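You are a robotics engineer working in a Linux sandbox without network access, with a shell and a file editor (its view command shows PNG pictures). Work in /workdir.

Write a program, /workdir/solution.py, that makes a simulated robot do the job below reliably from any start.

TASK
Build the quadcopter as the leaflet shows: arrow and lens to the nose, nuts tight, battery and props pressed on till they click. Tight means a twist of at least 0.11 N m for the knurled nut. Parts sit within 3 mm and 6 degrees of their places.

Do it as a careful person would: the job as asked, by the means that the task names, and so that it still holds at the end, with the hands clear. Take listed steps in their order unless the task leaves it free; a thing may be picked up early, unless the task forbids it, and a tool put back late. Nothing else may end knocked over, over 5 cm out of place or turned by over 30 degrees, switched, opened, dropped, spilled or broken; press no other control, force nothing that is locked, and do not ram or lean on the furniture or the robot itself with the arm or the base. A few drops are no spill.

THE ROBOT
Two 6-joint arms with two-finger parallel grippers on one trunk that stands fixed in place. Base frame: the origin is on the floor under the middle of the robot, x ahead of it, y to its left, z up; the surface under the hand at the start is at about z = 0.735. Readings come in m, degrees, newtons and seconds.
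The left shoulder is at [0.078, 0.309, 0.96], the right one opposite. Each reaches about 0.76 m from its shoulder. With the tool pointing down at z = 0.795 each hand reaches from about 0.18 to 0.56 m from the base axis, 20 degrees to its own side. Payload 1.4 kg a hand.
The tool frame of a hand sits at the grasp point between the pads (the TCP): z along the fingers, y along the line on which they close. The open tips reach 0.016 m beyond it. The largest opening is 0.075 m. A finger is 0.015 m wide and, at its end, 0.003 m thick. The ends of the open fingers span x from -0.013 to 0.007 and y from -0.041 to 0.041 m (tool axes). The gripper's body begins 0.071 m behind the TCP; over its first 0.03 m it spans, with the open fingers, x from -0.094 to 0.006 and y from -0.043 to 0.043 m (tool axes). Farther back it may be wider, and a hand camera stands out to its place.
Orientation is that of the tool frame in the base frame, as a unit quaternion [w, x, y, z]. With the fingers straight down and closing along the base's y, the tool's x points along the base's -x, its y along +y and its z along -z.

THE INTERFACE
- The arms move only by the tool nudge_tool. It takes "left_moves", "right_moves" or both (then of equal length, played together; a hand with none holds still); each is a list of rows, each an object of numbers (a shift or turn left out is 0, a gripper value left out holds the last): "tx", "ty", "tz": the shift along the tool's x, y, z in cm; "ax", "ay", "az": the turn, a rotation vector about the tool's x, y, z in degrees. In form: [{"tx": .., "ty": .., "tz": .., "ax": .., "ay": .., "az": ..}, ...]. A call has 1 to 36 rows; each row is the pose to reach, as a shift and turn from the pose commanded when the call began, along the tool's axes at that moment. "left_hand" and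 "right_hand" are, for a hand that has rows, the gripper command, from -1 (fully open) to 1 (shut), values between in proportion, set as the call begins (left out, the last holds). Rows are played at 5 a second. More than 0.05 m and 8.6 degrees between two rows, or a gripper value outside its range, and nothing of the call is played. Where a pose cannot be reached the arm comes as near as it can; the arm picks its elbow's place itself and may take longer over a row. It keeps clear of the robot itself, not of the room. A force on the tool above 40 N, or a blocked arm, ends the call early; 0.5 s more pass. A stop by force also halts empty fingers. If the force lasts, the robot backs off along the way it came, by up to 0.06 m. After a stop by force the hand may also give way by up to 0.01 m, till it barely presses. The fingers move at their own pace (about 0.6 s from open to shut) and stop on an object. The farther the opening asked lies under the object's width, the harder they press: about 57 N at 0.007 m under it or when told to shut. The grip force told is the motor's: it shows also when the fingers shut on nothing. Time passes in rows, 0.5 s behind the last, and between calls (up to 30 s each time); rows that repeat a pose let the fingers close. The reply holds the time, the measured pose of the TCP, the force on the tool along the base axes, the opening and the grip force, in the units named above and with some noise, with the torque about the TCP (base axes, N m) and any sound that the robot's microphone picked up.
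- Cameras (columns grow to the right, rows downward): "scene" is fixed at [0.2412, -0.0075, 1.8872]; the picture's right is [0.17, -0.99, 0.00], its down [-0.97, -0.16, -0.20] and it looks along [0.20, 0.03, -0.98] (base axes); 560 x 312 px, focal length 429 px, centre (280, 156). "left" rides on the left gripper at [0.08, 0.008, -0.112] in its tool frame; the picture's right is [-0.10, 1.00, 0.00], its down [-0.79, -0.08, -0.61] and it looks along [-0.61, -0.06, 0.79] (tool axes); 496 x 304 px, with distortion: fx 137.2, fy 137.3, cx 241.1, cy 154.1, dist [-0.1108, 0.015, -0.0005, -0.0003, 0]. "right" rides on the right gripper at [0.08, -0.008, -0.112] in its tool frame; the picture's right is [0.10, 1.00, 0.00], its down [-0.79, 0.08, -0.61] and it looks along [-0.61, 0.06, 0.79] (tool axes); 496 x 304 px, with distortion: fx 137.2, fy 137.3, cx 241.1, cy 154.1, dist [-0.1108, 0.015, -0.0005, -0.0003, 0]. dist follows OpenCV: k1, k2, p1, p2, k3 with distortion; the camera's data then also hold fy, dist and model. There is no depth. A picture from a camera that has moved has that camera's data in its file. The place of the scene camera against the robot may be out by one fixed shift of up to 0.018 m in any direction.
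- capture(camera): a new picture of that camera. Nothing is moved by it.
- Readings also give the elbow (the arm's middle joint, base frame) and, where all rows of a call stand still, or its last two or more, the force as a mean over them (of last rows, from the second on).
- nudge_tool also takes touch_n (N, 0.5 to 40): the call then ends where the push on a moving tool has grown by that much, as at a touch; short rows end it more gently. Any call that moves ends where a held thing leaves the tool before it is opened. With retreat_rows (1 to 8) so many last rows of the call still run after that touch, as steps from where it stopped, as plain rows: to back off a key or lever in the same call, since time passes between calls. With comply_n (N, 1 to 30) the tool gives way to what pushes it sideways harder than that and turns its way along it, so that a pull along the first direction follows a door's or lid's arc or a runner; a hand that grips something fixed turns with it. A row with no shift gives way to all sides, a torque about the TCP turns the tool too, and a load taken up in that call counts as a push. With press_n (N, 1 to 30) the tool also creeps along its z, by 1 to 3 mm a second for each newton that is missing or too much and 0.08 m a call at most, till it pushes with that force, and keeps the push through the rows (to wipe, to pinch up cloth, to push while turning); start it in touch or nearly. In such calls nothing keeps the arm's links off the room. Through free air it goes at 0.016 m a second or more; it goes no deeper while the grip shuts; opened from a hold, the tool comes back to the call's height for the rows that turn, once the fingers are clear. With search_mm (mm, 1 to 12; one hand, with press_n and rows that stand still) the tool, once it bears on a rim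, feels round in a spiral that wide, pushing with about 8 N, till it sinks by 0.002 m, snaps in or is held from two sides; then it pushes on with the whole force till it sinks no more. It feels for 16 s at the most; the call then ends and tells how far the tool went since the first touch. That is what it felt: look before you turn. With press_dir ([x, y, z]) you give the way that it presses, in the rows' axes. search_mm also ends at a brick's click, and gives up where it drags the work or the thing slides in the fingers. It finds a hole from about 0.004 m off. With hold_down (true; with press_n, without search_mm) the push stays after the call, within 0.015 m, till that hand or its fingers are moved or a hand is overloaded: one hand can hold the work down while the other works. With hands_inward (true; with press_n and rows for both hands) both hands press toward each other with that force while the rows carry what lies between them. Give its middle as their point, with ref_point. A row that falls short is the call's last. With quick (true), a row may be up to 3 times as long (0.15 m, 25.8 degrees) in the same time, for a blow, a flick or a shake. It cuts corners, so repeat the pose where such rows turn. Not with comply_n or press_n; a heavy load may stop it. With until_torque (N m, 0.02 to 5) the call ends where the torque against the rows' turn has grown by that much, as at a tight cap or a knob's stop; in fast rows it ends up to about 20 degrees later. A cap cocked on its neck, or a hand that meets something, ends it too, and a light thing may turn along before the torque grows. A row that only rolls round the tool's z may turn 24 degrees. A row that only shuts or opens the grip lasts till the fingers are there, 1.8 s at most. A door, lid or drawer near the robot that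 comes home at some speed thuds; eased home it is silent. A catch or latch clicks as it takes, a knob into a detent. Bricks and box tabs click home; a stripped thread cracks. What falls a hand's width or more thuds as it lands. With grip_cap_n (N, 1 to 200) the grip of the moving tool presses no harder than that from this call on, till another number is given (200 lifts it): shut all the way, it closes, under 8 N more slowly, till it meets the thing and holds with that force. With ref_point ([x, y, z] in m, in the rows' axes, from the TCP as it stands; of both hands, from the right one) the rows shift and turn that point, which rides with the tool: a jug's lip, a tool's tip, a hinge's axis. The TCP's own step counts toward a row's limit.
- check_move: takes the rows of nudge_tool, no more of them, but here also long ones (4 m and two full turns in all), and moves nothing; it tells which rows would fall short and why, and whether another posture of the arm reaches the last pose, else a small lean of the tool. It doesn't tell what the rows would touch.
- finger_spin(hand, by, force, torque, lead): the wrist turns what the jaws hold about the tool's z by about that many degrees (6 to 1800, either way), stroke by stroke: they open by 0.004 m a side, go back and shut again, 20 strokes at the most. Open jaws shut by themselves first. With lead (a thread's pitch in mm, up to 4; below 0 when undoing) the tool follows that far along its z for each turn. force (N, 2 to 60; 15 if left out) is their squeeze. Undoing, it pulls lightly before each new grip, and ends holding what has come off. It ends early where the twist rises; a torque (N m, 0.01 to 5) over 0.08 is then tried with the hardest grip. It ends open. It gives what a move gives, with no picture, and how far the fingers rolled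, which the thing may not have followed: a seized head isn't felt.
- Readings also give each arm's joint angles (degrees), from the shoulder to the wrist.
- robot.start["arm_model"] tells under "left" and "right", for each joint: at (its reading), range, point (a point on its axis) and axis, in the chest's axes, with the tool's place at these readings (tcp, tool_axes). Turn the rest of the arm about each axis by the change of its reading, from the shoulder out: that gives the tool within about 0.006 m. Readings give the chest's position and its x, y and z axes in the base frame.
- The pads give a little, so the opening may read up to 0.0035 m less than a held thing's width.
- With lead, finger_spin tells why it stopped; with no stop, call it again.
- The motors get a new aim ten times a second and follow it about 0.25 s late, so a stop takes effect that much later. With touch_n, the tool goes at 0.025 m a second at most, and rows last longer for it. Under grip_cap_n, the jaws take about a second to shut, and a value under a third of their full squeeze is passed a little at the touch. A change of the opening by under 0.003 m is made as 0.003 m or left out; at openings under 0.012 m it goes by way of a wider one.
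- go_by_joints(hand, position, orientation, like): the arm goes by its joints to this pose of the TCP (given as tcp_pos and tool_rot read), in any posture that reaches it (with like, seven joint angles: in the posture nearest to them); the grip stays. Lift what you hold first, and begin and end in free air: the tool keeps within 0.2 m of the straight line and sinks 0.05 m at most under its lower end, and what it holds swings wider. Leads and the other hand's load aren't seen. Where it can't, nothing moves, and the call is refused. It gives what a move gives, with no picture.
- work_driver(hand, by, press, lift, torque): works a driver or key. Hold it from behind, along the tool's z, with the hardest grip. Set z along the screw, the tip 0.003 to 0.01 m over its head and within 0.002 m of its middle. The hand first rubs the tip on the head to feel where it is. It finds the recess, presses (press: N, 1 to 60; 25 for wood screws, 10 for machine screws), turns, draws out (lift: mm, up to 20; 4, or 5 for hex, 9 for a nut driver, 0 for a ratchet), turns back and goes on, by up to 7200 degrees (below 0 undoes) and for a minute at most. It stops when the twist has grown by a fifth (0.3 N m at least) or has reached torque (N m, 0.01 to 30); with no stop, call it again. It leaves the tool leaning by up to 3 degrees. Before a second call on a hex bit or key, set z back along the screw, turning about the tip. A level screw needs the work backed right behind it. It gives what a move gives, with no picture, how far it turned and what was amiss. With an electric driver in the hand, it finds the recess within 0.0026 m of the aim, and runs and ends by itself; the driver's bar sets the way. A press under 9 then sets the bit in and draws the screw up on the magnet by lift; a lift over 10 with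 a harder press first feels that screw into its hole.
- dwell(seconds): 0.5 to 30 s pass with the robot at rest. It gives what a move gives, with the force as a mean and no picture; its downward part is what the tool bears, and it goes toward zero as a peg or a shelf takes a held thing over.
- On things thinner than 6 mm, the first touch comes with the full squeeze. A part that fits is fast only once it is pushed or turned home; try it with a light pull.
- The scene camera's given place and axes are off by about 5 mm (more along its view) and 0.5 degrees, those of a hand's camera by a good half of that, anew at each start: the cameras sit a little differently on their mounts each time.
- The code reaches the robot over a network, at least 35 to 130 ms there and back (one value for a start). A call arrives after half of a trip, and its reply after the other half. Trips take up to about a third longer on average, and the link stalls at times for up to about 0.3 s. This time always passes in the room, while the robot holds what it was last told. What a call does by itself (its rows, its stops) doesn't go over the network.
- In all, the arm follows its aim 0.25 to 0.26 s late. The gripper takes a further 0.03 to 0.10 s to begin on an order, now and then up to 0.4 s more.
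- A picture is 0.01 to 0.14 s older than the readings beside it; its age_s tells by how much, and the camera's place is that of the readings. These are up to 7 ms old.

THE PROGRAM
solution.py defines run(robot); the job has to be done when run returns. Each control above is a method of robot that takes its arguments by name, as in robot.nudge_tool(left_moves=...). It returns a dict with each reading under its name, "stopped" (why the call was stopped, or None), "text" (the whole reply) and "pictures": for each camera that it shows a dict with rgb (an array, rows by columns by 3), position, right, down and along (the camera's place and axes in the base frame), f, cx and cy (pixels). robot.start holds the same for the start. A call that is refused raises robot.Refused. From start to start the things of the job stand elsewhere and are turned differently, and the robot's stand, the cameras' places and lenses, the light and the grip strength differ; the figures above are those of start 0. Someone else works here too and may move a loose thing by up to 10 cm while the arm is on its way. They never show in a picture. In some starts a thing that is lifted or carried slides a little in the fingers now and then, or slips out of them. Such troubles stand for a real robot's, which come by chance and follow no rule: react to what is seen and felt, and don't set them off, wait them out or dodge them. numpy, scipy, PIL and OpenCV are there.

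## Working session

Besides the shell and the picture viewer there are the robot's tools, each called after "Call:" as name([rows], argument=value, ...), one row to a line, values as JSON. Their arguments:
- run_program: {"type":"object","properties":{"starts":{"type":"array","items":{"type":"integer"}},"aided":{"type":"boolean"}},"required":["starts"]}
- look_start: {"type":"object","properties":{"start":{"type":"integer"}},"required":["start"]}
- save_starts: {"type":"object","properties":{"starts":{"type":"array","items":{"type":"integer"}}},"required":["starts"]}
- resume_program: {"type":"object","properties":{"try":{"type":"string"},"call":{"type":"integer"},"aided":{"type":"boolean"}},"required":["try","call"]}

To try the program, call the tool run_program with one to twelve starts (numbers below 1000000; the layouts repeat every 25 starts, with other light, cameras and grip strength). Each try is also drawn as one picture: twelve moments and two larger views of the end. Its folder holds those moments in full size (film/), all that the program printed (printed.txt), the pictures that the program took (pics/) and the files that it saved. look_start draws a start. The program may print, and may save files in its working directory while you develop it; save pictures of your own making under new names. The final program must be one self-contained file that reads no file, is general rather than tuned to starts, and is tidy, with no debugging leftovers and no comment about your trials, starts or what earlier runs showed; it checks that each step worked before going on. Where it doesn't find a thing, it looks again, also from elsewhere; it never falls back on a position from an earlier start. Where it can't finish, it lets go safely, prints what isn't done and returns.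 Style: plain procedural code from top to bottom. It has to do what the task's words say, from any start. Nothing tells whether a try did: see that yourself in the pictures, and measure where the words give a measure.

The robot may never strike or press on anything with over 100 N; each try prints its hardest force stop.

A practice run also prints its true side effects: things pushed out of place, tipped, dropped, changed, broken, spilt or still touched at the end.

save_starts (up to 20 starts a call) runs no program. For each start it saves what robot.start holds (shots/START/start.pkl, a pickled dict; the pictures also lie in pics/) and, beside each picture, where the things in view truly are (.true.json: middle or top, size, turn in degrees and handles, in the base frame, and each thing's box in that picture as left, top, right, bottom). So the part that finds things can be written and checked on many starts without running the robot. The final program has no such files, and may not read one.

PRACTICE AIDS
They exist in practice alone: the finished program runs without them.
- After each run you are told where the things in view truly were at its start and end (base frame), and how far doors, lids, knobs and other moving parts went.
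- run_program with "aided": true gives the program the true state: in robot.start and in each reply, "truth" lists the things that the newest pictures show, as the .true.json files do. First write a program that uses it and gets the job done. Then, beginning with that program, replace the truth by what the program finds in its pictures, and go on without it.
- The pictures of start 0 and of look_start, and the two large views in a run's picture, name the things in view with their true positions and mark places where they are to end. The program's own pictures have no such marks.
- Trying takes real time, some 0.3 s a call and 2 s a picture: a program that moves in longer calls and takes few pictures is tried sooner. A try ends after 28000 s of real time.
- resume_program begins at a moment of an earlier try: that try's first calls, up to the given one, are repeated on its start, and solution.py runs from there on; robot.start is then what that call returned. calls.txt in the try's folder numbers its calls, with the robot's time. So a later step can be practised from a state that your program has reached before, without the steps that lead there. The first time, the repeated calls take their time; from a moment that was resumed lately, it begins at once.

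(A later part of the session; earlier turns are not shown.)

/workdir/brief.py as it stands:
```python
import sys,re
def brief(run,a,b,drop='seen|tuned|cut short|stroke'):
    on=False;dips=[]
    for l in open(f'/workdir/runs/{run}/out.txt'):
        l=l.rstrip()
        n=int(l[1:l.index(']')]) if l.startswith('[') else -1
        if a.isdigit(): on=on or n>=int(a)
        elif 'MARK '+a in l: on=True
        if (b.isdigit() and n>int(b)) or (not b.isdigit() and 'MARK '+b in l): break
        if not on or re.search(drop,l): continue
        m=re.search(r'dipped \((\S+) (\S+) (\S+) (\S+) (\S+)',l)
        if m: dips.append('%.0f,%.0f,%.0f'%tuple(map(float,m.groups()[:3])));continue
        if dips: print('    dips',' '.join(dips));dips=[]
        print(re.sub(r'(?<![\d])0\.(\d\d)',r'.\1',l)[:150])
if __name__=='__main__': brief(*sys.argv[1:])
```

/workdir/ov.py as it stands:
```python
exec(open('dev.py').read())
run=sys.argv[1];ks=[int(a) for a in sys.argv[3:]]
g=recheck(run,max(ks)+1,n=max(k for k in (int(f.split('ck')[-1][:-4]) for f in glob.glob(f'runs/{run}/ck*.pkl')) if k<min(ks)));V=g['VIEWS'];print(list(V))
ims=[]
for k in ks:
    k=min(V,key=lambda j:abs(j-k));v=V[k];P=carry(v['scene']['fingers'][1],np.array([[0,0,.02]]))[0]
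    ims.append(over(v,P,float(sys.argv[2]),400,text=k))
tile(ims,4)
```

```bash
cd /workdir && python3 odd.py "" 028_start175 028_start172 028_start149 028_start126 028_start130 028_start152 028_start158 028_start159 028_start160 028_start164 028_start166 | cut -c1-170 | head -150
```

```text
== 028_start175
   arm 3@43: |autopilot l~2 w41 t30/30 ?57(.68 .28 .27 .33 .55 .33) |green prop 2 r~2 w14 t44/31 |l w16 t45/45 D3
   arm 2@112: |l~2 w16 t10/10 |r w16 t45/45 slid@177 D7
   arm 1@191: |l w16 t20/20 ?195(.05 -.23 ) |l~2 w16 t0/0 |l w16 t20/20 D3
   arm 4@248: |l~3 w28 t3/3 |r~2 w28 t46/31 |r w16 t25/25 D1
   clamp@305: |r w46 t30/30 |r w46 t30/31 D13 S393(.81 (.28 -1.5 1.9 -.62 .36 .12))
   deck@474: |r w44 t35/35 ?476(.25 .58 .79 .69 6.7 1.1) |r w44 t35/35 D3
   nut 3@507: |r w16 t35/35 D1 R(115 30 z2.2)) T@574[the held thing left the tool] R(115 30 z-.51))
   nut 2@595: |l w16 t35/35 ?599(.54 .68 .68 .20 .53 .68) D1 R(110 40 z3.7))
   nut 1@732: |r w16 t30/30 D2 R(125 20.0 z2.2)) S806(.46 (-.16 .11 -.00 -.00 -.00 .21))
   battery@807: |r w32 t25/25 D1 T@834[heard: snap] P16
   green prop 1@839: |l~2 w14 t50/40 |l w14 t35/35 D2 D2 P16 P24 T@919[heard: snap] T@919[the arm was blocked; the com] P31
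   orange prop 1@925: |r~3 w20 t1/1 |r~2 w14 t31/46 ?943(.93 .26 .26 90 .34 .92) |r w14 t30/30 D2 P16 P24 T@979[heard: snap] P31
   green prop 2@984: |r w14 t5/5 D1 P16 P24 T@1004[heard: snap] P31
   orange prop 2@1009: |r~2 w14 t8/55 |l w14 t5/5 D2 P16 P24 T@1050[heard: snap] P31
   end@1236: The quadcopter is built.
== 028_start172
   arm 3@41: |green prop 1 r~3 w20 t13/14 |l w16 t30/30 D3
   autopilot@254: |l w41 t7/10 D5
   nut 4@375: |l w16 t20/20 ?377(.49 1.0 1.0 .32 .95 60) |r w16 t30/30 ?389(.31 -.20 .10 90 11.3 100) |r w16 t30/30 ?400(.59 -.10 .07 90 15.7 97) |l w16 t18/45 ?408(.48 .
   battery@625: |r~2 w32 t0/0 |l w32 t15/15 D1 T@668[heard: snap] P16
   green prop 1@673: |r~2 w14 t52/40 |l w14 t25/25 D2 D2 P16 P24 T@735[heard: snap] P31
   orange prop 1@740: |r~2 w14 t18/44 ?744(.83 .27 .25 89 .15 1.5) |r~2 w14 t18/44 ?754(.68 .27 .26 89 1.5 1.6) |r w14 t30/30 D2 T@789[heard: snap] P16
   green prop 2@794: |r~2 w14 t26/51 |r w14 t5/5 D2 T@830[heard: snap] P16
   orange prop 2@835: |r~3 w20 t1/1 |l~2 w14 t46/31 |l w14 t0/0 D2 P16 P24 T@888[heard: snap] P31
   end@985: The quadcopter is built.
== 028_start149
   arm 2@41: |l~2 w16 t10/10 |r w16 t30/30 D3
   arm 3@148: |l~2 w16 t5/5 |l w16 t10/10 D1
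   camera@260: |l~2 w20 t10/10 |r w20 t10/10 D2
   autopilot@304: |l~2 w41 t20/20 |r w41 t20/20 D1
   nut 1@517: |r w16 t15/15 |r w16 t15/15 slid@541 D3 R(225 5.0 z3.8))
   nut 4@583: |r w16 t15/15 ?585(.52 .87 .86 .13 .30 30) slid@608 D4 D16 |r~2 w16 t26/26 ?682(.12 .02 .09 .02 2.8 33) |r w16 t20/20 D1 R(220 10.0 z3.3))
   battery@749: |r w32 t20/20 D1 T@772[heard: snap] P16
   green prop 2@777: |r~2 w14 t41/36 |l w14 t25/25 D2 T@813[heard: snap] P16
   orange prop 1@818: |r w14 t15/15 D2 D2 D2 D2 D2 D2 |r~2 w14 t16/15 |r w14 t15/15 D2 D2 D2 D2 D2 D2 |r~2 w14 t16/15 |r w14 t25/25 D2 D2 D1 P16 P24 P31 |r~2 w14 t26/25 |
   green prop 1@1236: |r w14 t1/0 D2 D2 P16 T@1278[heard: snap] P24
   orange prop 2@1283: |r~2 w14 t7/54 |l w14 t0/0 D2 P16 T@1323[heard: snap] P24
   end@1435: The quadcopter is built.
== 028_start126
   arm 1@43: |nut 4 l~2 w16 t15/15 |l~2 w28 t25/25 |l w16 t45/45 D2
   arm 4@98: |l~2 w16 t0/0 |r w16 t45/45 D1
   arm 2@164: |l~2 w16 t5/5 |r w16 t15/15 D1
   clamp@203: |r w46 t30/30 L.30 |r w46 t30/30 D4 NOPLAN@234 ?239(.74 .11 .11 .72 .34 90) |r w13 t20/20 ?241(.65 .22 .20 .84 2.4 89) D3
   nut 1@451: |l w16 t40/40 D9 R(105 40 z3.9))
   battery@715: |r w32 t30/30 D1 T@739[heard: snap] P16
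   green prop 1@744: |l~2 w14 t42/36 |l w14 t40/40 D2 D2 P16 T@812[heard: snap] P24
   orange prop 1@817: |r~2 w14 t4/59 |r~3 w20 t1/1 ?831(.91 .25 .26 89 .19 1.5) ?843(.90 .29 .29 90 .59 .09) |l~2 w14 t50/40 |r w14 t30/30 D2 P16 P24 T@883[heard: snap] T
   green prop 2@889: |r~2 w14 t12/54 |r w14 t5/5 D2 P16 P24 T@930[heard: snap] P31
   orange prop 2@935: |r~3 w20 t24/24 ?937(.89 .25 .24 91 .29 1.0) ?950(.89 .22 .22 91 .24 .49) |l~2 w14 t42/36 |l w14 t10/10 D2 P16 P24 T@994[heard: snap] P31
   check@999: T@1206[the held thing left the tool]
   end@1273: The quadcopter is built.
== 028_start130
   arm 4@72: |l~2 w16 t0/0 |r w16 t30/30 D1
   arm 3@139: |l~2 w16 t5/5 |r w16 t5/5 D1
   clamp@182: |r w46 t20/20 ?184(.62 .26 .25 2.2 4.3 2.4) D4
   nut 2@459: |r w16 t5/5 D6 R(225 .00 z1.9))
   nut 1@535: |r w16 t15/15 |r w16 t15/15 D1 R(225 5.0 z3.6)) S601(.42 (-.00 -.25 -.00 .00 .01 .36))
   battery@602: |r w32 t15/15 D1 T@621[heard: snap] P16
   green prop 1@626: |r w14 t34/35 D1 P16 P24 T@647[heard: snap] T@647[the arm was blocked; the com] P31
   orange prop 2@653: |r~2 w14 t44/31 |r w14 t15/15 D2 P16 P24 P31 T@695[heard: snap] T@695[the arm was blocked; the com] P38
   green prop 2@701: |r~2 w14 t48/31 |r~2 w14 t48/31 |r w14 t0/0 D2 P16 T@735[heard: snap] P24
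   orange prop 1@740: |r w14 t1/0 D1 T@759[heard: snap] P16
   end@999: The quadcopter is built.
== 028_start152
   arm 2@43: |nut 2 r~2 w16 t5/5 |nut 4 r~2 w16 t10/10 |l~2 w16 t10/10 |r w16 t30/30 D1
   arm 1@139: |l~2 w16 t15/15 |r w16 t5/5 D1
   clamp@208: |r w46 t20/20 ?212(.70 .26 .24 1.4 3.9 1.7) D3
   nut 2@537: |r w16 t15/15 D1 R(225 5.0 z11.7)) R(225 5.0 z2.8)) S596(.48 (-.13 -.14 -.00 .00 .00 .16))
   battery@597: |r w32 t15/15 D1 P16 T@619[heard: snap] P24
   green prop 2@624: |r w14 t35/35 D2 T@645[heard: snap] P16
   orange prop 2@650: |r~2 w14 t36/46 ?652(.88 .23 .24 99 1.4 4.5) |r w14 t20/20 D2 T@697[heard: snap] P16
   green prop 1@702: |r w14 t1/0 D2 P16 T@730[heard: snap] P24
   orange prop 1@735: |r w14 t1/0 D1 P16 P24 T@755[heard: snap] P31
   end@893: The quadcopter is built.
== 028_start158
   arm 2@43: |autopilot l~2 w41 t40/40 |autopilot l~2 w41 t40/40 L.35 |autopilot l~2 w41 t40/40 |l~2 w16 t25/25 |r w16 t45/45 D1
   arm 3@102: |l~2 w16 t0/0 |l w16 t50/50 D1 S144(.48 (-.12 -.94 -.31 -.01 -.17 -.44))
   arm 1@145: |l~2 w28 t45/45 |l w16 t35/35 D1
   arm 4@191: |l~2 w28 t32/40 ?193(.59 .27 .31 90 1.00 1.2) |r w16 t20/20 D1
   camera@281: |l~2 w31 t20/20 |l~2 w31 t20/20 ?289(.01 -.25 ) |l~2 w31 t25/25 |r w20 t25/25 D1
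   nut 4@556: |r~3 w12 t16/6 ?558(.00 .50 .47 90 10.9 179) |r~2 w16 t25/40 ?564(.13 .59 .66 90 8.0 122) |r~2 w16 t33/41 ?570(.14 .48 .63 90 11.2 122) |r~2 w16 t25/40 ?576
   battery@761: |r w32 t35/35 D1 P16 T@786[heard: snap] P24
   green prop 1@791: |r~2 w14 t4/5 |l w14 t50/50 L.43 |l w14 t50/50 D1 P16 T@826[heard: snap] P24
   orange prop 1@831: |r~2 w14 t34/46 ?835(.94 .26 .25 91 .39 2.3) ?848(.85 .22 .22 .19 .11 .19) |r w14 t40/40 D1 P16 T@864[heard: snap] P24
   green prop 2@869: |r~2 w14 t16/55 |r~3 w20 t15/16 |r~2 w14 t34/55 |r w14 t5/5 D2 P16 P24 T@930[heard: snap] P31
   orange prop 2@935: |r~3 w20 t11/9 ?937(.91 .24 .26 89 .16 2.1) ?949(.79 .22 .22 89 .26 .25) |l~2 w14 t49/40 ?953(.86 .24 .25 91 1.0 1.2) ?965(.82 .26 .26 .41 .24 180) 
   end@1172: The quadcopter is built.
== 028_start159
   arm 4@70: |l~2 w16 t10/10 |r w16 t50/50 D1
   arm 3@116: |l~2 w16 t10/10 |r w16 t25/25 D1
   camera@259: |l~2 w31 t35/35 |r w20 t30/30 D1
   deck@332: |r~2 w28 t20/20 |r w44 t40/40 D1
   nut 1@566: |r w16 t45/45 D6 R(90 55 z3.0))
   nut 4@672: |r~2 w16 t28/38 ?674(.18 .62 .54 90 9.6 134) |l~2503 w12 t19/41 ?682(.22 .53 .63 90 9.6 92) |r~2 w16 t30/35 ?690(.47 .35 .46 90 12.6 136) ?702(.30 -.05 .12 
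   battery@804: |r~2502 w32 t15/15 |r w32 t35/35 D1 T@846[heard: snap] P16
   green prop 2@851: |r~2 w14 t21/56 |l w14 t45/45 D2 P16 P24 T@896[the arm was blocked; the com] P31 T@898[the arm was blocked; the com] P38 T@900[the arm was blocked; t
   orange prop 1@945: |r w14 t40/41 D2 P16 P24 T@967[heard: snap] T@967[the arm was blocked; the com] P31
   green prop 1@973: |r~2 w14 t20/20 ?975(.15 .25 .29 178 19.7 179) |r~2 w14 t20/20 ?981(.25 .21 .25 1.5 12.3 2.8) |r~2 w14 t20/20 ?987(.33 .21 .54 148 18.6 168) |r~2 w14
   orange prop 2@1134: |r~2 w14 t4/59 |r~3 w20 t4/4 ?1146(.84 .29 .30 89 .86 .98) ?1158(.88 .25 .25 89 .19 .33) |l~2 w14 t49/40 |l w14 t10/10 D2 P16 P24 T@1199[heard: sna
   end@1476: The quadcopter is built.
== 028_start160
   arm 1@43: |deck r~2 w44 t5/5 |nut 4 r~2 w16 t0/0 |r w16 t15/15 D5
   battery@579: |r w32 t15/15 D1 T@598[heard: snap] P16
   green prop 1@603: |r~2 w14 t29/46 T@616[the held thing left the tool] |r~2 w14 t15/46 LOST@618 |r~3 w20 t9/9 |l~2 w14 t52/40 |r w14 t35/35 D2 P16 T@684[heard: snap] P2
   orange prop 1@689: |r~2 w14 t10/54 ?691(.81 .29 .29 89 .69 .94) |r w14 t10/10 slid@712 |r w14 t10/9 slid@714 D2 P16 P24 T@734[heard: snap] P31
   green prop 2@739: |r~3 w20 t9/9 |l~2 w14 t50/26 L.00 |l~2 w14 t51/26 |r w14 t0/0 D1 P16 T@791[heard: snap] P24
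   orange prop 2@796: |r~3 w20 t6/6 ?798(.82 .22 .24 91 .81 2.7) ?811(.88 .24 .23 91 .48 .65) |l~2 w14 t22/44 ?815(.88 .25 .25 89 .06 1.5) ?827(.85 .22 .22 .29 .23 180) |
   check@1157: T@1165[the held thing left the tool]
   end@1237: The quadcopter is built.
== 028_start164
   arm 3@43: |nut 2 l~2 w16 t15/15 |green prop 1 r~2 w14 t46/31 |l w16 t45/45 D1
   arm 1@105: |l~2 w16 t25/25 |r w16 t50/50 D1
   arm 4@146: |l w16 t25/25 L.43 |l w16 t25/25 D1
   arm 2@174: |l~2 w16 t50/50 |r w16 t30/30 D4
   clamp@225: |r w13 t35/35 ?227(.76 .29 .29 1.1 7.5 1.4) T@238[the held thing left the tool] NOPLAN@239 LOST@240 |l w13 t29/35 ?248(.81 .27 .27 9.6 1.0 .98) D3
   driver@276: |r w44 t40/40 L.46 |r w44 t40/40 D4
   camera@313: |l~2 w31 t30/30 |l w20 t35/35 D1
   autopilot@350: |l w41 t52/45 L.47 |l w41 t52/45 D1
   deck@377: |r~2 w28 t20/20 |r w44 t45/45 D3
   nut 4@516: |l w16 t45/45 |l w16 t45/45 ?524(.04 -.18 ) |r w16 t35/35 D1 R(105 30 z-.56))
   nut 1@607: |l w16 t45/45 |l w16 t45/45 ?615(.50 .75 .73 .17 1.2 .19) D3 R(90 55 z4.3)) R(90 55 z4.0)) R(90 55 z2.8))
   battery@819: |r w32 t40/40 D1 T@845[heard: snap] P16
   green prop 1@850: |l w14 t50/50 D2 D2 P16 P24 T@892[heard: snap] T@892[the arm was blocked; the com] P31
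   orange prop 1@898: |r w14 t45/45 ?902(.85 .22 .22 1.2 .84 1.2) D2 P16 T@929[heard: snap] P24
   green prop 2@934: |r~2 w14 t18/56 |r w14 t10/10 D2 P16 T@971[heard: snap] P24
   orange prop 2@976: |r~2 w14 t32/60 ?978(.84 .25 .25 91 .44 2.2) LOST@985 |r~2 w14 t6/59 |l w14 t15/15 D2 P16 P24 T@1027[heard: snap] P31
   end@1185: The quadcopter is built.
== 028_start166
   arm 1@41: |green prop 2 r~2 w14 t39/36 |l w16 t10/10 D1
   arm 3@83: |l w16 t30/30 ?86(.04 -.02 .42 91 55 94) |l w16 t25/25 D1
   driver@189: |l w44 t4/15 |l w44 t4/15 D1
   nut 1@358: |l w16 t30/30 L.46 |l w16 t30/30 D1 R(125 25 z-1.8))
   nut 2@428: |l w16 t20/20 D1 R(225 5.0 z2.8)) S480(.40 (-.43 .19 .00 -.00 .01 .05))
   battery@545: |r w32 t30/30 D1 T@571[heard: snap] P16
   green prop 2@576: |l w14 t15/15 D1 P16 P24 P31 T@605[heard: snap] T@605[the arm was blocked (hand on] P38
   orange prop 2@611: |r~2 w14 t30/46 ?615(.97 .23 .23 90 .10 1.9) |r w14 t30/30 D2 P16 P24 T@652[heard: snap] P31
   green prop 1@657: |r w14 t5/5 D2 P16 P24 T@685[heard: snap] P31
   orange prop 1@690: |r w14 t25/25 D2 D2 P16 P24 T@745[heard: snap] P31
   check@750: T@904[the held thing left the tool]
   end@1149: The quadcopter is built.
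```

```bash
cd /workdir && cat src/j_find.py | sed -n 1,400p | grep -n "def " ; sed -n '/^def find_again/,/^def /p' src/*.py; sed -n '/^def look_round/,/^def /p' src/*.py; sed -n '/^def take_in/,/^def look_round/p' src/*.py | head -150
```

```text
23:def tint_score(image, colour):
37:def edge_field(image, half):
44:def ground_grid(centre, cell, size):
49:def paint(shape, T, eye, centre, cell, canvas):
60:def ground_picture(view, centre, cell, size, others):
82:def match(shape, poses, views, centre, cell, size, others):
106:def best_shifts(scores, cell, reach):
114:def peaks(scores, count, apart):
124:def locate_board(hand):
149:def recall(belief):
155:def find_board():
167:def survey(shift=0.0):
def find_again(name):
    """Forgets where a part is and looks for it: near its last place first, then everywhere and from close by."""
    thing = THINGS[name]
    last = carry(place_of(name), ANCHOR[thing['kind']][None])[0]
    thing.update(known=False, hand=None, placed=False)
    if thing.get('seen'):
        find_parts(look_round(last))
    for shift in (0.02, -0.04):
        if not thing['known']:
            views = survey(shift)
            find_parts(views)
            for spot in likely_spots(name, views, 3):
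                if not thing['known']:
                    find_parts(look_round(spot))
    return thing['known']


# ---------------------------------------------------------------- planning how to take a part and where to put it

def spun(p, degrees):
def look_round(point, hand=None):
    """Pictures of a place from two sides, by the hand that is nearer to it unless one is given."""
    hand = hand or ('left' if carry(inverse(WORLD['stand']), point[None])[0, 1] > 0 else 'right')
    views, maps = [], terrain()
    for swing in (30, -30):
        q = viewing_angles(hand, point * [1, 1, 0], 0.09, maps, swing, 15)
        if q is not None and travel(hand, q, maps):
            views.append(look(hand))
    return views


def find_again(name):
def take_in(hand, view, names, least_share=0.0):
    """Corrects the belief by the outlines of the named things, unless too few of them are found.

    Gives the number of outline samples in view, the share of them that was found, and how unlikely the correction is.
    """
    scene, arm = scene_now(hand), ARMS[hand]
    view['T'] = camera_pose(hand)
    rows = []
    for name in names:
        origin = scene[name][1][:3, 3]
        own = thing_slopes(name) if name in THINGS else tool_slopes(hand, origin) if name == 'fingers' else 0
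        rows.append(own - camera_slopes(hand, origin))
    A, P = np.concatenate(rows + [np.eye(UNKNOWNS)[[arm['slot'] + SWELL]]]), WORLD['spread']
    slack = [spreads(.3, .08) if name == 'board' else spreads(.4, .3) if name == 'fingers' else spreads(.12, .25)
             for name in names]
    S = A @ P @ A.T + np.diag(np.concatenate(slack + [[.1]]) ** 2)
    for i, (shape, T) in enumerate(scene[name] for name in names):
        depth_doubt = (T[:3, 3] - view['T'][:3, 3]) * 0.2 * MM / shape['radius']
        S[6 * i:6 * i + 3, 6 * i:6 * i + 3] += np.outer(depth_doubt, depth_doubt)
    fit = fit_outlines(view, scene, names, S, arm['errors'][SWELL])
    if fit is None:
        return 0, 0, 0
    y, H, counts, shares, strain = fit
    count, share = counts.sum(), counts @ shares / counts.sum()
    if share >= least_share and count > 6:
        P = P - P @ A.T @ np.linalg.solve(np.eye(len(S)) + H @ S, H) @ A @ P
        correct(WORLD['spread'] @ A.T @ np.linalg.solve(S, y))
        WORLD['spread'] = (P + P.T) / 2
        view['T'] = camera_pose(hand)
    return count, share, strain


def take_in_load(hand, view, name):
    """Like take_in for a held part: it counts as having stayed as it was unless a slid or swung pose suits far better."""
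    thing = THINGS[name]
    before, spread = thing['T'], WORLD['spread']
    stayed, tried = take_in(hand, view, [name], 2), []
    for swing in (0, -15, 15, -30, 30, -50, 50):
        if max([stayed[1] - 0.1] + [t[0] for t in tried]) < 0.6:
            thing['T'], WORLD['spread'] = pose(PAD, turn(1, swing)) @ pose(-PAD) @ before, spread.copy()
            loosen_about(name, PAD, spreads((3, .3, 3), (1.5, 6, 1.5)))
            count, share, strain = take_in(hand, view, [name], 2)
            share *= min(count / max(0.5 * stayed[0], 10), 1)
            tried.append((share - strain / 200 - abs(swing) / 300, thing['T'], WORLD['spread']))
    merit, T, wider = max(tried, key=lambda t: t[0], default=(0, None, None))
    if merit > max(stayed[1] + 0.2, 0.5):
        dbg(name, 'has slid in the fingers')
        thing['T'], WORLD['spread'] = T, wider
        return take_in(hand, view, [name], 0.5)
    thing['T'], WORLD['spread'] = before, spread
    return take_in(hand, view, [name], 0.5) if thing.pop('just taken', False) else stayed


def take_in_fitted(hand, view, names):
    """Like take_in for the board with all that is fitted, which may have been pushed out of the jig."""
    stayed, spread = take_in(hand, view, names, 0.5), WORLD['spread']
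    if stayed[1] >= 0.5:
        return stayed
    for mm in (3, 8) * (len(names) > 1):
        WORLD['spread'], least = spread.copy(), max(stayed[1] + 0.12, 0.5)
        jostle(mm, mm, 1.5)
        moved = take_in(hand, view, names, least)
        if moved[1] >= least:
            dbg('the frame has moved', stayed, moved, twist_between(np.eye(4), THINGS['frame']['T']) * TW)
            return moved
    WORLD['spread'] = spread
    return take_in(hand, view, names, 0.4)


def digest(hand, picture):
    """Lets one picture of a hand's camera correct the belief; gives the picture as a view."""
    view = make_view(picture)
    note_motion(hand, joints_for(hand, view['T'] @ inverse(ARMS[hand]['given_mount'])))
    view.update(T=camera_pose(hand), hand=hand, fits={}, load=[held_by(hand)])
    balance(view, scene_now(hand))
    eye = view['T'][:3, 3]
    near = sorted((np.linalg.norm(place_of(name)[:3, 3] - eye), name) for name, thing in THINGS.items()
                  if thing['known'] and thing['hand'] in (None, hand))
    fixed = ['board'] + [name for far, name in near if THINGS[name]['placed'] and far < 0.4]
    view['fits']['fingers'] = take_in(hand, view, ['fingers'], 0.5)
    view['fits']['board'] = take_in_fitted(hand, view, fixed)
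    for far, name in near:
        if THINGS[name]['hand']:
            view['fits'][name] = take_in_load(hand, view, name)
        elif far < 0.33 and name not in fixed:
            view['fits'][name] = take_in(hand, view, [name], 0.5)
    view['scene'] = scene_now(hand)
    return view
# ---------------------------------------------------------------- heights of all that stands on the table

MAP_CORNER, MAP_SIZE = np.array([-0.5, -0.75]), (900, 1500)
TABLE_TOP = -0.012
STAND = np.array([-0.14, 0.2, 0.009])


def top_heights(shape, T):
    """The cells (1 mm) that a shape covers, and the height of its top there."""
    corners = carry(T, shape['points'])[:, :2]
    low = np.maximum(((corners.min(0) - MAP_CORNER) / MM).astype(int) - 1, 0)
    high = np.minimum(((corners.max(0) - MAP_CORNER) / MM).astype(int) + 3, MAP_SIZE)
    cells = np.mgrid[low[0]:max(high[0], low[0] + 1), low[1]:max(high[1], low[1] + 1)].reshape(2, -1).T
    eye = np.r_[corners.mean(0), 8.0]
    rays = unit(np.c_[MAP_CORNER + cells * MM, np.full(len(cells), 0.02)] - eye)
    depth, met = cast([(shape, T)], eye, rays)[:2]
    met = (met == 0) & (cells < MAP_SIZE).all(1)
    return tuple(cells[met].T), eye[2] + rays[met, 2] * depth[met]


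def bare_heights():
    """The table with the board, its jig, pads, stand and pegs, the leaflet, the shelves and the robot's own platform."""
    x, y = MAP_CORNER[:, None, None] + np.mgrid[:MAP_SIZE[0], :MAP_SIZE[1]] * MM
    H = np.where((x > -0.2133) & (x < 0.1733) & (abs(y) < 0.448), 0, TABLE_TOP).astype(np.float32)
    H[np.hypot(abs(x) - MOTOR * MM, abs(y) - MOTOR * MM) < 0.0125] = 0.003
    for x0, x1, y0, y1 in JIG_TABS * MM:
        H[(x > x0) & (x < x1) & (y > y0) & (y < y1)] = 0.0045
    H[(abs(abs(x + 0.0025) - 0.0425) < 0.02) & (abs(y - 0.2) < 0.02)] = 0.0055
    H[np.hypot(x - STAND[0], y - STAND[1]) < 0.0175] = STAND[2]
    for px, py in [(-175 + 46 * i, -355) for i in range(4)] + [(a, b) for a in (-100, -160) for b in (-172, -232)]:
        H[np.hypot(x - px * MM, y - py * MM) < 0.0025] = 0.004
    H = np.where(abs(y) < 0.225, np.maximum(H, (x - 0.212) * 2.2), H)
    H[x < -0.27] = -0.1
    H[y > 0.65] = 0.6
    H[x < WORLD['stand'][0, 3] + 0.175] = 0.15
    return H.astype(np.float32)


def heights(without=()):
    if 'bare' not in WORLD:
        WORLD['bare'] = bare_heights()
    H = WORLD['bare'].copy()
    for name, thing in THINGS.items():
        if thing['known'] and not thing['hand'] and name not in without:
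            if 'tops' not in thing or np.greater(gap_between(thing['tops'][0], thing['T']), 0.4).any():
                thing['tops'] = (thing['T'],) + top_heights(SHAPES[thing['kind']], thing['T'])
            _, cells, top = thing['tops']
            H[cells] = np.maximum(H[cells], top)
    return H


def height_at(H, points):
    cells = np.rint((points[..., :2] - MAP_CORNER) / MM).astype(np.int32)
    return H[cells[..., 0].clip(0, MAP_SIZE[0] - 1), cells[..., 1].clip(0, MAP_SIZE[1] - 1)]


def widened(H, mm):
    """The heights with everything grown sideways by about that much."""
    square = int(round(mm * 0.45))
    H = cv2.dilate(H, np.ones((2 * square + 1, 2 * square + 1), np.uint8))
    return cv2.dilate(H, cv2.getStructuringElement(cv2.MORPH_CROSS, (3, 3)), iterations=mm - square)
```

```bash
cd /workdir && grep -h "seated?" runs/02[678]_start*/out.txt | sed 's/[()]//g' | awk '{d=sqrt($5*$5+$6*$6+$7*$7); if (d>1.7) print}' | head -50; grep -c "seated?" runs/028*/out.txt; python3 ov.py 028_start195 .13 307 311 315
```

```text
[155] seated? 82 0.71 0.78 1.0 -1.2 -0.33 -0.40 -0.31
[160] seated? 139 0.64 -1.4 0.93 -0.31 -0.66 0.09 0.14
[417] seated? 24 0.71 1.7 -0.30 -1.2 0.01 0.01 3.1
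[827] seated? 79 0.75 -1.5 0.64 0.91 0.13 0.79 -0.58
[113] seated? 99 0.66 0.98 0.01 1.6 0.17 -0.40 -0.52
[483] seated? 26 0.61 0.58 1.4 -0.78 0.00 -0.02 2.1
[844] seated? 107 0.82 -1.8 0.55 0.27 1.0 0.53 -1.2
[483] seated? 24 0.80 1.1 0.85 -1.1 0.02 0.01 2.4
[486] seated? 27 0.78 1.2 -0.16 -1.4 0.01 0.02 2.8
[883] seated? 92 0.73 -2.3 1.1 0.93 0.55 0.67 -0.01
[827] seated? 84 0.78 -2.1 0.72 0.74 0.11 0.64 -0.35
[946] seated? 107 0.84 -1.8 0.56 0.66 -0.20 0.30 -1.2
[271] seated? 113 0.62 0.02 0.04 -1.7 -0.64 -0.16 0.09
[380] seated? 90 0.76 -0.24 0.29 3.2 -1.1 0.10 -0.49
[223] seated? 152 0.70 0.99 1.7 -0.03 0.00 -1.1 0.22
[486] seated? 24 0.79 0.02 1.3 -1.5 -0.00 -0.03 2.5
[431] seated? 32 0.96 0.46 -0.09 4.8 -0.00 0.00 -0.05
[450] seated? 33 1.00 0.48 0.02 4.7 0.00 0.01 0.04
[467] seated? 33 0.95 0.36 -0.02 4.7 0.00 0.00 -0.05
[484] seated? 32 0.90 0.41 -0.01 4.6 0.00 0.00 0.03
[503] seated? 33 0.96 0.32 -0.04 4.7 -0.01 -0.00 -0.04
[522] seated? 33 0.98 0.22 -0.06 4.6 -0.01 -0.01 -0.05
[475] seated? 30 0.55 -0.20 0.08 3.1 -0.00 0.01 -0.27
[174] seated? 141 0.65 -1.1 1.8 -0.49 1.3 0.47 0.65
[252] seated? 133 0.95 -1.2 0.23 2.2 -0.07 0.66 0.02
[384] seated? 21 0.86 0.84 0.84 -1.3 0.00 -0.01 2.6
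[138] seated? 105 0.83 0.58 -0.77 1.5 -0.08 -1.2 0.17
[228] seated? 120 0.94 0.22 -0.71 1.7 0.08 1.3 -0.43
[515] seated? 24 0.81 1.2 -0.35 -1.5 0.02 0.01 3.0
[818] seated? 32 0.82 -1.7 0.03 0.65 -0.00 -0.00 2.8
[195] seated? 135 0.99 -1.1 0.81 1.1 -0.08 1.0 0.10
[393] seated? 150 0.81 0.28 -1.5 1.9 -0.62 0.36 0.12
[307] seated? 86 0.76 1.1 -1.1 2.7 -1.1 -0.61 -0.13
[311] seated? 79 0.72 0.28 -0.30 2.8 -0.75 -0.41 -0.01
runs/028_start126/out.txt:14
runs/028_start130/out.txt:13
runs/028_start149/out.txt:13
runs/028_start152/out.txt:13
runs/028_start158/out.txt:13
runs/028_start159/out.txt:14
runs/028_start160/out.txt:13
runs/028_start164/out.txt:14
runs/028_start166/out.txt:13
runs/028_start172/out.txt:13
runs/028_start175/out.txt:14
runs/028_start195/out.txt:6
[263, 265, 275, 277, 279, 281, 286, 288, 290, 307, 309, 311, 315]
```

View /workdir/v/a.png

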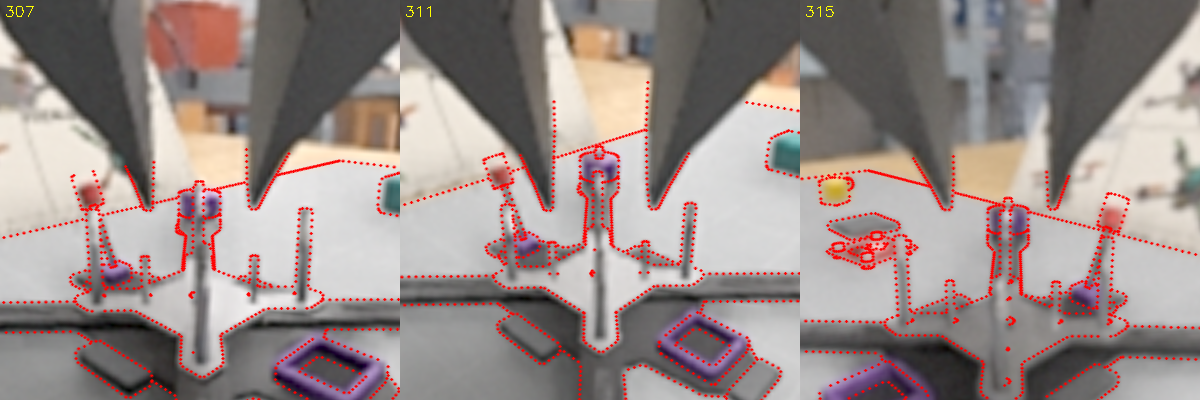

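```bash
cd /workdir && cat ov.py; grep -n "seated?" -B14 runs/02[67]*/out.txt | grep -B14 "\[380\] seated\|\[252\] seated? 133" | cut -c1-170
```

```text
exec(open('dev.py').read())
run=sys.argv[1];ks=[int(a) for a in sys.argv[3:]]
g=recheck(run,max(ks)+1,n=max(k for k in (int(f.split('ck')[-1][:-4]) for f in glob.glob(f'runs/{run}/ck*.pkl')) if k<min(ks)));V=g['VIEWS'];print(list(V))
ims=[]
for k in ks:
    k=min(V,key=lambda j:abs(j-k));v=V[k];P=carry(v['scene']['fingers'][1],np.array([[0,0,.02]]))[0]
    ims.append(over(v,P,float(sys.argv[2]),400,text=k))
tile(ims,4)
runs/026_start170/out.txt-133-[356] PLAN clamp left (0.00 0.00) 1 4.5 13.4 52 45
runs/026_start170/out.txt-134-[358] there? 142 0.71 0.19 ((0.17 8.6 (3.6 2.7)))
runs/026_start170/out.txt-135-[361] down (-2.1 0.25 -2.8 0.16 0.44 -0.03) (-0.30 -0.60 -0.40) (5.7 31 141 -36 62 -33)
runs/026_start170/out.txt-136-[362] down (3.8 -0.58 1.5 0.08 -0.26 -0.03) (-1.4 0.31 -0.62) (5.7 31 142 -37 62 -33)
runs/026_start170/out.txt-137-[363] down (-5.6 0.75 -4.4 0.20 0.84 -0.03) (-0.51 -0.09 0.49) (5.8 31 140 -36 62 -33)
runs/026_start170/out.txt-138-[368] lifted (69 0.66 1.6) 12.6 (2.7 1.2)
runs/026_start170/out.txt-139-[370] clamp has slid in the fingers
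runs/026_start170/out.txt-140-[370] over (90 0.67 2.3) (851 0.72 5.5) (-1.5 2.2 23 1.4 -2.0 -0.45) (25 56 65 18.2 76 -15.6)
runs/026_start170/out.txt-141-[372]  seen (111 0.52 0.57) (883 0.69 5.3) (0.00 0.00)
runs/026_start170/out.txt-142-[373]   tuned 1 (0.06 0.27 0.17) (1.5 -1.1 8.0 -0.33 -0.22 0.12)
runs/026_start170/out.txt-143-[374]   dipped (-2.1 0.73 -7.3 0.15 0.99 0.06) (0.91 -0.11 -0.89)
runs/026_start170/out.txt-144-[375]    down (-0.97 0.14 23 0.05 0.32 -0.01) (0.40 -0.20 -0.29)
runs/026_start170/out.txt-145-[376]    down (-1.7 0.82 9.5 0.09 0.41 -0.00) (-0.49 0.80 -0.11)
runs/026_start170/out.txt-146-[377]    down (-0.87 -0.51 0.78 -0.03 0.14 -0.10) (-1.1 0.71 0.38)
runs/026_start170/out.txt:147:[380] seated? 90 0.76 (-0.24 0.29 3.2 -1.1 0.10 -0.49)
--
runs/027_start157/out.txt-90-[231]   dipped (0.84 0.31 1.7 -0.13 -0.06 -0.08) (-0.54 -0.18 2.9)
runs/027_start157/out.txt-91-[232]   dipped (0.72 0.70 1.4 -0.17 0.04 0.02) (-2.7 -1.00 3.8)
runs/027_start157/out.txt-92-[234]  seen (137 0.80 0.56) (951 0.85 3.3) (-0.00 0.00)
runs/027_start157/out.txt-93-[238]   tuned 4 (0.52 0.10 0.20) (1.7 0.88 3.6 -0.63 -0.01 -0.29)
runs/027_start157/out.txt-94-[239]   dipped (-2.5 -0.38 -7.2 -1.2 1.2 -0.19) (-0.29 0.01 -0.40)
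runs/027_start157/out.txt-95-[240]    down (-1.3 0.55 24 -0.13 -0.04 0.34) (0.52 0.48 -0.19)
runs/027_start157/out.txt-96-[241]    down (-0.52 0.16 13.0 -0.21 0.03 0.12) (-0.79 0.23 -0.21)
runs/027_start157/out.txt-97-[242]    down (-0.89 0.43 3.7 -0.12 0.30 0.17) (-0.47 -1.6 0.49)
runs/027_start157/out.txt-98-[243]    down (-0.56 0.12 3.5 -0.16 0.17 0.05) (-1.8 -0.23 3.6)
runs/027_start157/out.txt-99-[244]    down (-1.1 1.1 3.4 -0.15 0.13 -0.16) (-3.0 -1.3 4.0)
runs/027_start157/out.txt-100-[245]    down (-1.0 0.81 3.1 -0.20 0.11 0.85) (-3.0 -1.1 4.6)
runs/027_start157/out.txt-101-[246]    down (-0.91 0.91 3.1 -0.25 0.00 0.01) (-2.5 -0.90 4.5)
runs/027_start157/out.txt-102-[247]    down (-0.40 -0.10 3.0 -0.22 0.12 0.75) (-3.8 -0.25 5.5)
runs/027_start157/out.txt-103-[248]   pressed 6 6 (-0.46 0.10 3.4 -0.24 -0.01 0.73) (-1.6 -0.14 1.5) 45
runs/027_start157/out.txt:104:[252] seated? 133 0.95 (-1.2 0.23 2.2 -0.07 0.66 0.02)
```

```bash
cd /workdir && grep -n "frame has moved\|MARK\|SQUARE" runs/028_start159/out.txt | cut -c1-200 | head -70; python3 brief.py 028_start159 866 950 "tuned|rub" | cut -c1-190
```

```text
2:[43] MARK arm 2 t=112 real=222
16:[70] MARK arm 4 t=167 real=318
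35:[116] MARK arm 3 t=271 real=448
54:[163] MARK arm 1 t=379 real=587
73:[202] MARK clamp t=461 real=736
90:[235] MARK driver t=530 real=841
101:[259] MARK camera t=578 real=912
119:[301] MARK autopilot t=666 real=1011
132:[332] MARK deck t=732 real=1094
152:[375] MARK nut 3 t=821 real=1213
237:[489] MARK nut 2 t=1217 real=2905
296:[566] MARK nut 1 t=1450 real=3498
377:[672] MARK nut 4 t=1859 real=4635
458:[804] MARK battery t=2372 real=5755
477:[851] MARK green prop 2 t=2476 real=5914
513:[907] the frame has moved (867 0.41 5.5) (893 0.74 10.3) (0.34 -1.4 -0.63 0.19 -0.18 2.2)
538:[945] MARK orange prop 1 t=2676 real=6314
554:[973] MARK green prop 1 t=2739 real=6438
626:[1134] MARK orange prop 2 t=3196 real=7017
659:[1204] MARK check t=3373 real=7292
660:[1210] SQUARE green prop 1 -5.3 frame 1.2 room 24
681:[1276] SQUARE green prop 1 -2.3 frame -2.9 room 25
695:[1321] SQUARE green prop 1 -0.64 frame -2.6 room 18.2
696:[1327] SQUARE green prop 2 2.2 frame -2.6 room 21
718:[1399] SQUARE green prop 2 0.69 frame 2.3 room 16.4
719:[1405] SQUARE orange prop 1 2.1 frame 2.3 room 1.6
731:[1444] SQUARE orange prop 1 0.47 frame 2.2 room 15.1
732:[1450] SQUARE orange prop 2 0.96 frame 2.4 room 25
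733:[1451] MARK check t=3702 real=8268
734:[1457] SQUARE green prop 1 -0.64 frame 2.3 room 18.0
735:[1463] SQUARE green prop 2 0.60 frame 2.3 room 21
736:[1469] SQUARE orange prop 1 0.96 frame 2.3 room 15.1
737:[1475] SQUARE orange prop 2 1.0 frame 2.4 room 25
738:[1476] MARK end t=3763 real=8313
[866] there? 133 .73 .63 ((.58 1.5 (3.3 169)))
[866] PLAN green prop 2 left (95 95) 1 4.7 14.4 45 45
[870] there? 88 .77 .63 ((.65 .50 (.89 1.2)))
[873] down (-.78 1.6 .37 .10 .72 .14) (-1.1 -.33 .08) (19.9 37 117 -1.2 52 -48)
[877] lifted (37 .61 2.8) 14.1 (1.3 1.4)
[879] over (28 .74 .68) (908 .69 10.7) (2.7 .12 26 -.44 -.68 -.31) (21 66 48 18.7 92 3.9)
[881]  seen (31 .79 1.0) (910 .69 8.0) (.00 .00)
    dips 1,0,0 2,1,0
[894]   pressed 16 16 (2.2 -4.1 .32 -.98 -.27 -.40) (.01 -.90 .60) 14.1
[895]   pressed 24 21 (1.6 -4.9 .07 -.84 -.10 -.42) (-3.7 1.1 1.3) 14.1
[896] TEXT stopped in row 7 (left hand): the arm was blocked; the commanded pose is now the measured one
[896] cut short: stopped in row 7 (left hand): the arm was blocked; the commanded pose is now the measured one
[897]   pressed 31 21 (.08 -.29 -.02 -.41 .06 -.09) (2.0 -1.6 1.3) 14.1
[898] TEXT stopped in row 7 (left hand): the arm was blocked; the commanded pose is now the measured one
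[898] cut short: stopped in row 7 (left hand): the arm was blocked; the commanded pose is now the measured one
[899]   pressed 38 21 (-3.4 3.0 -.02 -.71 -.56 -.01) (3.5 -1.8 .86) 14.1
[900] TEXT stopped in row 7 (left hand): the arm was blocked; the commanded pose is now the measured one
[900] cut short: stopped in row 7 (left hand): the arm was blocked; the commanded pose is now the measured one
[901]   pressed 44 21 (-12.7 6.0 -.63 -.24 .88 -.34) (3.6 -1.2 2.4) 14.1
[902] PLAN green prop 2 left False 2 6.1 14.4 46 46
[907] the frame has moved (867 .41 5.5) (893 .74 10.3) (.34 -1.4 -.63 .19 -.18 2.2)
[907] there? 111 .29 -.03 ((.66 .60 (15.9 177)))
[907] PLAN green prop 2 left (95 95) 1 4.5 14.4 40 40
[909] there? 93 .65 .71 ((.75 .69 (2.7 180)))
[912] down (-1.9 -2.0 -.70 -.04 .10 -.31) (1.0 .40 -.38) (2.7 48 95 .12 76 -15.8)
[916] lifted (46 .90 6.1) 13.7 (.28 1.4)
[918] over (38 .89 1.1) (916 .70 12.4) (-.70 -6.2 25 .08 -.04 -.92) (21 62 53 24 95 8.6)
[920]  seen (40 .89 .31) (915 .70 6.8) (.00 .00)
    dips 2,-1,0 3,-2,0
[931] over (39 .91 1.2) (919 .72 5.9) (-.67 -.82 25 -.26 -.06 .18) (21 62 54 23 95 9.0)
[933]  seen (39 .86 .45) (920 .70 6.2) (-.00 .00)
    dips -4,1,-4
[936]    down (-1.9 -.02 2.2 .27 .61 .06) (-.33 .40 1.7)
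[937]   pressed 16 16 (-1.6 .47 1.8 .15 .35 -.09) (-1.6 .61 .87) 13.7
[938]   pressed 24 22 (-2.5 -1.6 3.5 .57 .97 -.15) (-3.5 1.0 -.76) 13.7
[939] TEXT heard: snap
[939] TEXT stopped in row 8 (left hand): the arm was blocked; the commanded pose is now the measured one
[939] cut short: stopped in row 8 (left hand): the arm was blocked; the commanded pose is now the measured one
[940]   pressed 31 22 (-4.1 -.13 .59 .35 .64 -.12) (1.7 -1.1 .53) 13.7
[945] MARK orange prop 1 t=2676 real=6314
[945] PLAN orange prop 1 right (95 -95) 1 3.8 14.4 40 41
[949] there? 89 .83 .40 ((.41 .49 (1.7 180)))
```

View /workdir/runs/028_start159/film.png

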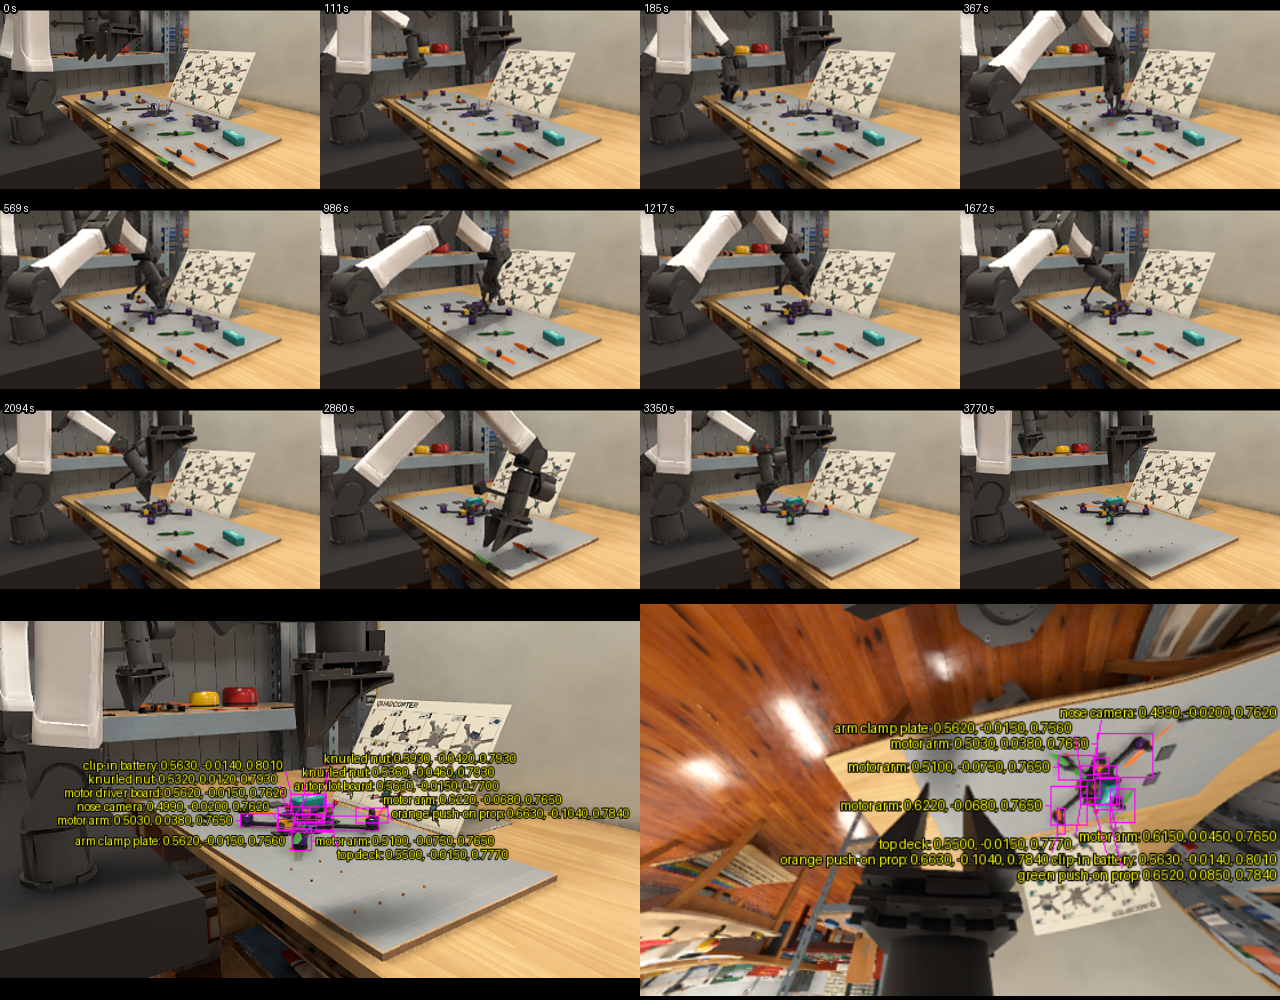

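```bash
cd /workdir && python3 brief.py 028_start149 818 1240 "tuned|rub|down \(" | cut -c1-170 | head -120
```

```text
[818] MARK orange prop 1 t=2178 real=4475
[818] PLAN orange prop 1 right (95 -95) 1 2.1 14.4 14.8 15.0
[822] there? 90 .92 .58 ((.58 .74 (.92 1.2)))
[829] lifted (87 .96 1.7) 14.0 (1.2 .89)
[832] over (87 .76 .12) (232 .92 2.4) (-2.5 2.4 21 .20 .89 .81) (29 60 53 62 102 -106)
[834]  seen (86 .63 .18) (210 .89 .87) (.00 .00)
    dips 0,-1,-1 0,-1,-1
[857] over (87 .75 .28) (221 .92 .79) (2.1 .34 28 .36 -.32 .21) (29 60 52 61 103 -105)
[859]  seen (86 .58 .53) (212 .90 .89) (-.00 .00)
    dips -1,-2,0 -1,-3,-0
[881] over (87 .78 .69) (211 .93 1.2) (1.0 -.67 25 .16 -.31 -.45) (29 61 52 61 103 -105)
[883]  seen (87 .73 .65) (213 .88 .76) (.00 .00)
    dips -4,-1,-0 -3,-2,-1
[900] over (87 .79 .90) (217 .93 2.4) (.35 -.31 18.0 -.33 .66 .34) (28 62 51 62 103 -106)
[902]  seen (87 .74 1.1) (210 .92 1.1) (.00 .00)
    dips -2,-2,2 -2,-2,-1
[923] over (87 .77 1.3) (243 .90 1.3) (-2.7 -.26 25 -.28 .28 .24) (29 60 53 62 103 -106)
[925]  seen (87 .71 1.2) (211 .92 .29) (-.00 .00)
    dips -2,-3,-0 -2,-2,-0
[941] over (86 .70 1.8) (220 .90 .34) (5.5 1.1 30 .38 -.95 .50) (28 61 51 62 103 -106)
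[943]  seen (87 .68 1.3) (210 .90 1.1) (-.00 -.00)
    dips -2,-0,-0 -2,-1,-1
[958] PLAN orange prop 1 right False 2 3.3 14.4 15.7 14.8
[964] there? 91 .94 .60 ((.60 .20 (.14 180)))
[964] PLAN orange prop 1 right (95 -95) 1 2.7 14.4 15.0 15.0
[966] there? 91 .77 .48 ((.48 .28 (.19 180)))
[973] lifted (87 .64 4.6) 14.0 (1.8 1.1)
[975] over (87 .75 .49) (220 .92 1.1) (1.1 -1.9 26 .03 -.13 -.65) (29 62 49 64 104 -105)
[977]  seen (87 .63 .14) (210 .90 .55) (.00 .00)
    dips 0,1,0 -0,1,0
[997] over (87 .72 .52) (223 .92 1.8) (2.4 1.4 29 .26 -.55 .34) (29 62 49 64 104 -106)
[999]  seen (86 .60 .38) (208 .93 2.0) (-.00 .00)
    dips -2,-2,1 -2,-2,0
[1025] over (87 .71 .67) (222 .92 1.4) (4.7 .25 26 .01 -.20 -.22) (28 64 46 65 103 -106)
[1027]  seen (86 .66 .36) (206 .87 .39) (.00 .00)
    dips -3,-1,1 -3,-1,-0
[1050] over (87 .75 .41) (222 .91 1.2) (1.3 1.3 24 -.05 .12 .27) (29 63 48 64 103 -106)
[1052]  seen (87 .70 .53) (209 .72 22) (.00 .00)
    dips -2,-1,2 -1,-2,2
[1070] over (87 .78 .86) (239 .92 2.4) (4.5 -1.1 34 .39 -.91 .15) (28 61 49 63 104 -107)
[1072]  seen (86 .68 .77) (203 .92 2.5) (-.00 .00)
    dips -3,-3,-1 -2,-4,-1
[1099] over (87 .86 1.1) (219 .90 2.5) (.69 -.05 30 .57 -.44 -.81) (28 62 49 63 103 -107)
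[1101]  seen (87 .71 .48) (210 .92 1.1) (-.00 -.00)
    dips -1,-0,-0 -1,-1,-1
[1122] PLAN orange prop 1 right False 2 3.6 14.4 16.1 15.1
[1128] there? 89 .92 .58 ((.58 .24 (.17 .24)))
[1128] PLAN orange prop 1 right (95 -95) 1 3.4 14.4 25 25
[1130] there? 94 .94 .51 ((.52 .73 (.29 180)))
[1137] lifted (68 .85 2.8) 13.7 (.93 .92)
[1139] over (67 .85 .70) (891 .91 9.5) (1.8 2.3 26 .25 .07 .24) (21 52 64 37 96 18.2)
[1141]  seen (68 .83 .49) (906 .88 4.9) (.00 .00)
    dips -0,0,-0 -0,-0,-1
[1169] over (67 .82 .33) (908 .90 19.5) (-6.5 -4.1 26 -.11 .07 -1.7) (21 51 67 36 97 18.0)
[1171]  seen (67 .84 .42) (924 .89 4.2) (-.00 .00)
    dips -4,-1,1 -4,-1,1
[1185] over (68 .87 .82) (885 .90 6.3) (4.5 -.46 30 .51 -.51 .11) (21 53 63 38 96 16.3)
[1187]  seen (68 .83 .22) (920 .88 3.8) (.00 .00)
    dips -2,-0,-4
[1196]   pressed 16 16 (-1.8 -.72 2.5 -.08 .20 .07) (-.98 .11 -1.1) 13.7
[1197]   pressed 24 24 (-1.0 -.42 4.6 -.19 .49 .07) (-3.0 -1.3 -.53) 13.7
[1198]   pressed 31 26 (1.3 -.48 7.3 .10 -.24 -.02) (-2.4 -.37 1.5) 13.7
[1199] PLAN orange prop 1 right False 2 3.4 14.4 26 25
[1204] there? 95 .97 .63 ((.64 .12 (.23 180)))
[1204] PLAN orange prop 1 right (95 -95) 1 4.0 14.4 25 25
[1206] there? 93 .91 .63 ((.63 .06 (.52 180)))
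[1213] lifted (69 .97 .80) 13.7 (.26 .74)
[1215] over (69 .97 .31) (1011 .87 6.1) (-.78 -.78 27 .21 .16 .04) (19.8 52 65 36 89 2.5)
[1217]  seen (69 .96 .24) (1028 .85 9.5) (.00 .00)
    dips -1,-0,-1 0,1,-0
[1229]   pressed 16 16 (-.20 -.48 1.5 -.29 -.03 .01) (1.1 .19 1.6) 13.7
[1230]   pressed 24 24 (.21 .04 4.1 -.28 .09 .15) (-2.3 -1.2 -.73) 13.7
[1231] TEXT heard: snap
[1231]   pressed 31 25 (-.57 .07 -.53 -.63 1.0 .14) (-3.5 -1.3 -.04) 13.7
[1236] MARK green prop 1 t=2953 real=6176
[1236] PLAN green prop 1 right (-95 -95) 1 1.1 14.4 .88 .39
[1238] there? 91 .78 .68 ((.68 .64 (.54 180)))
```

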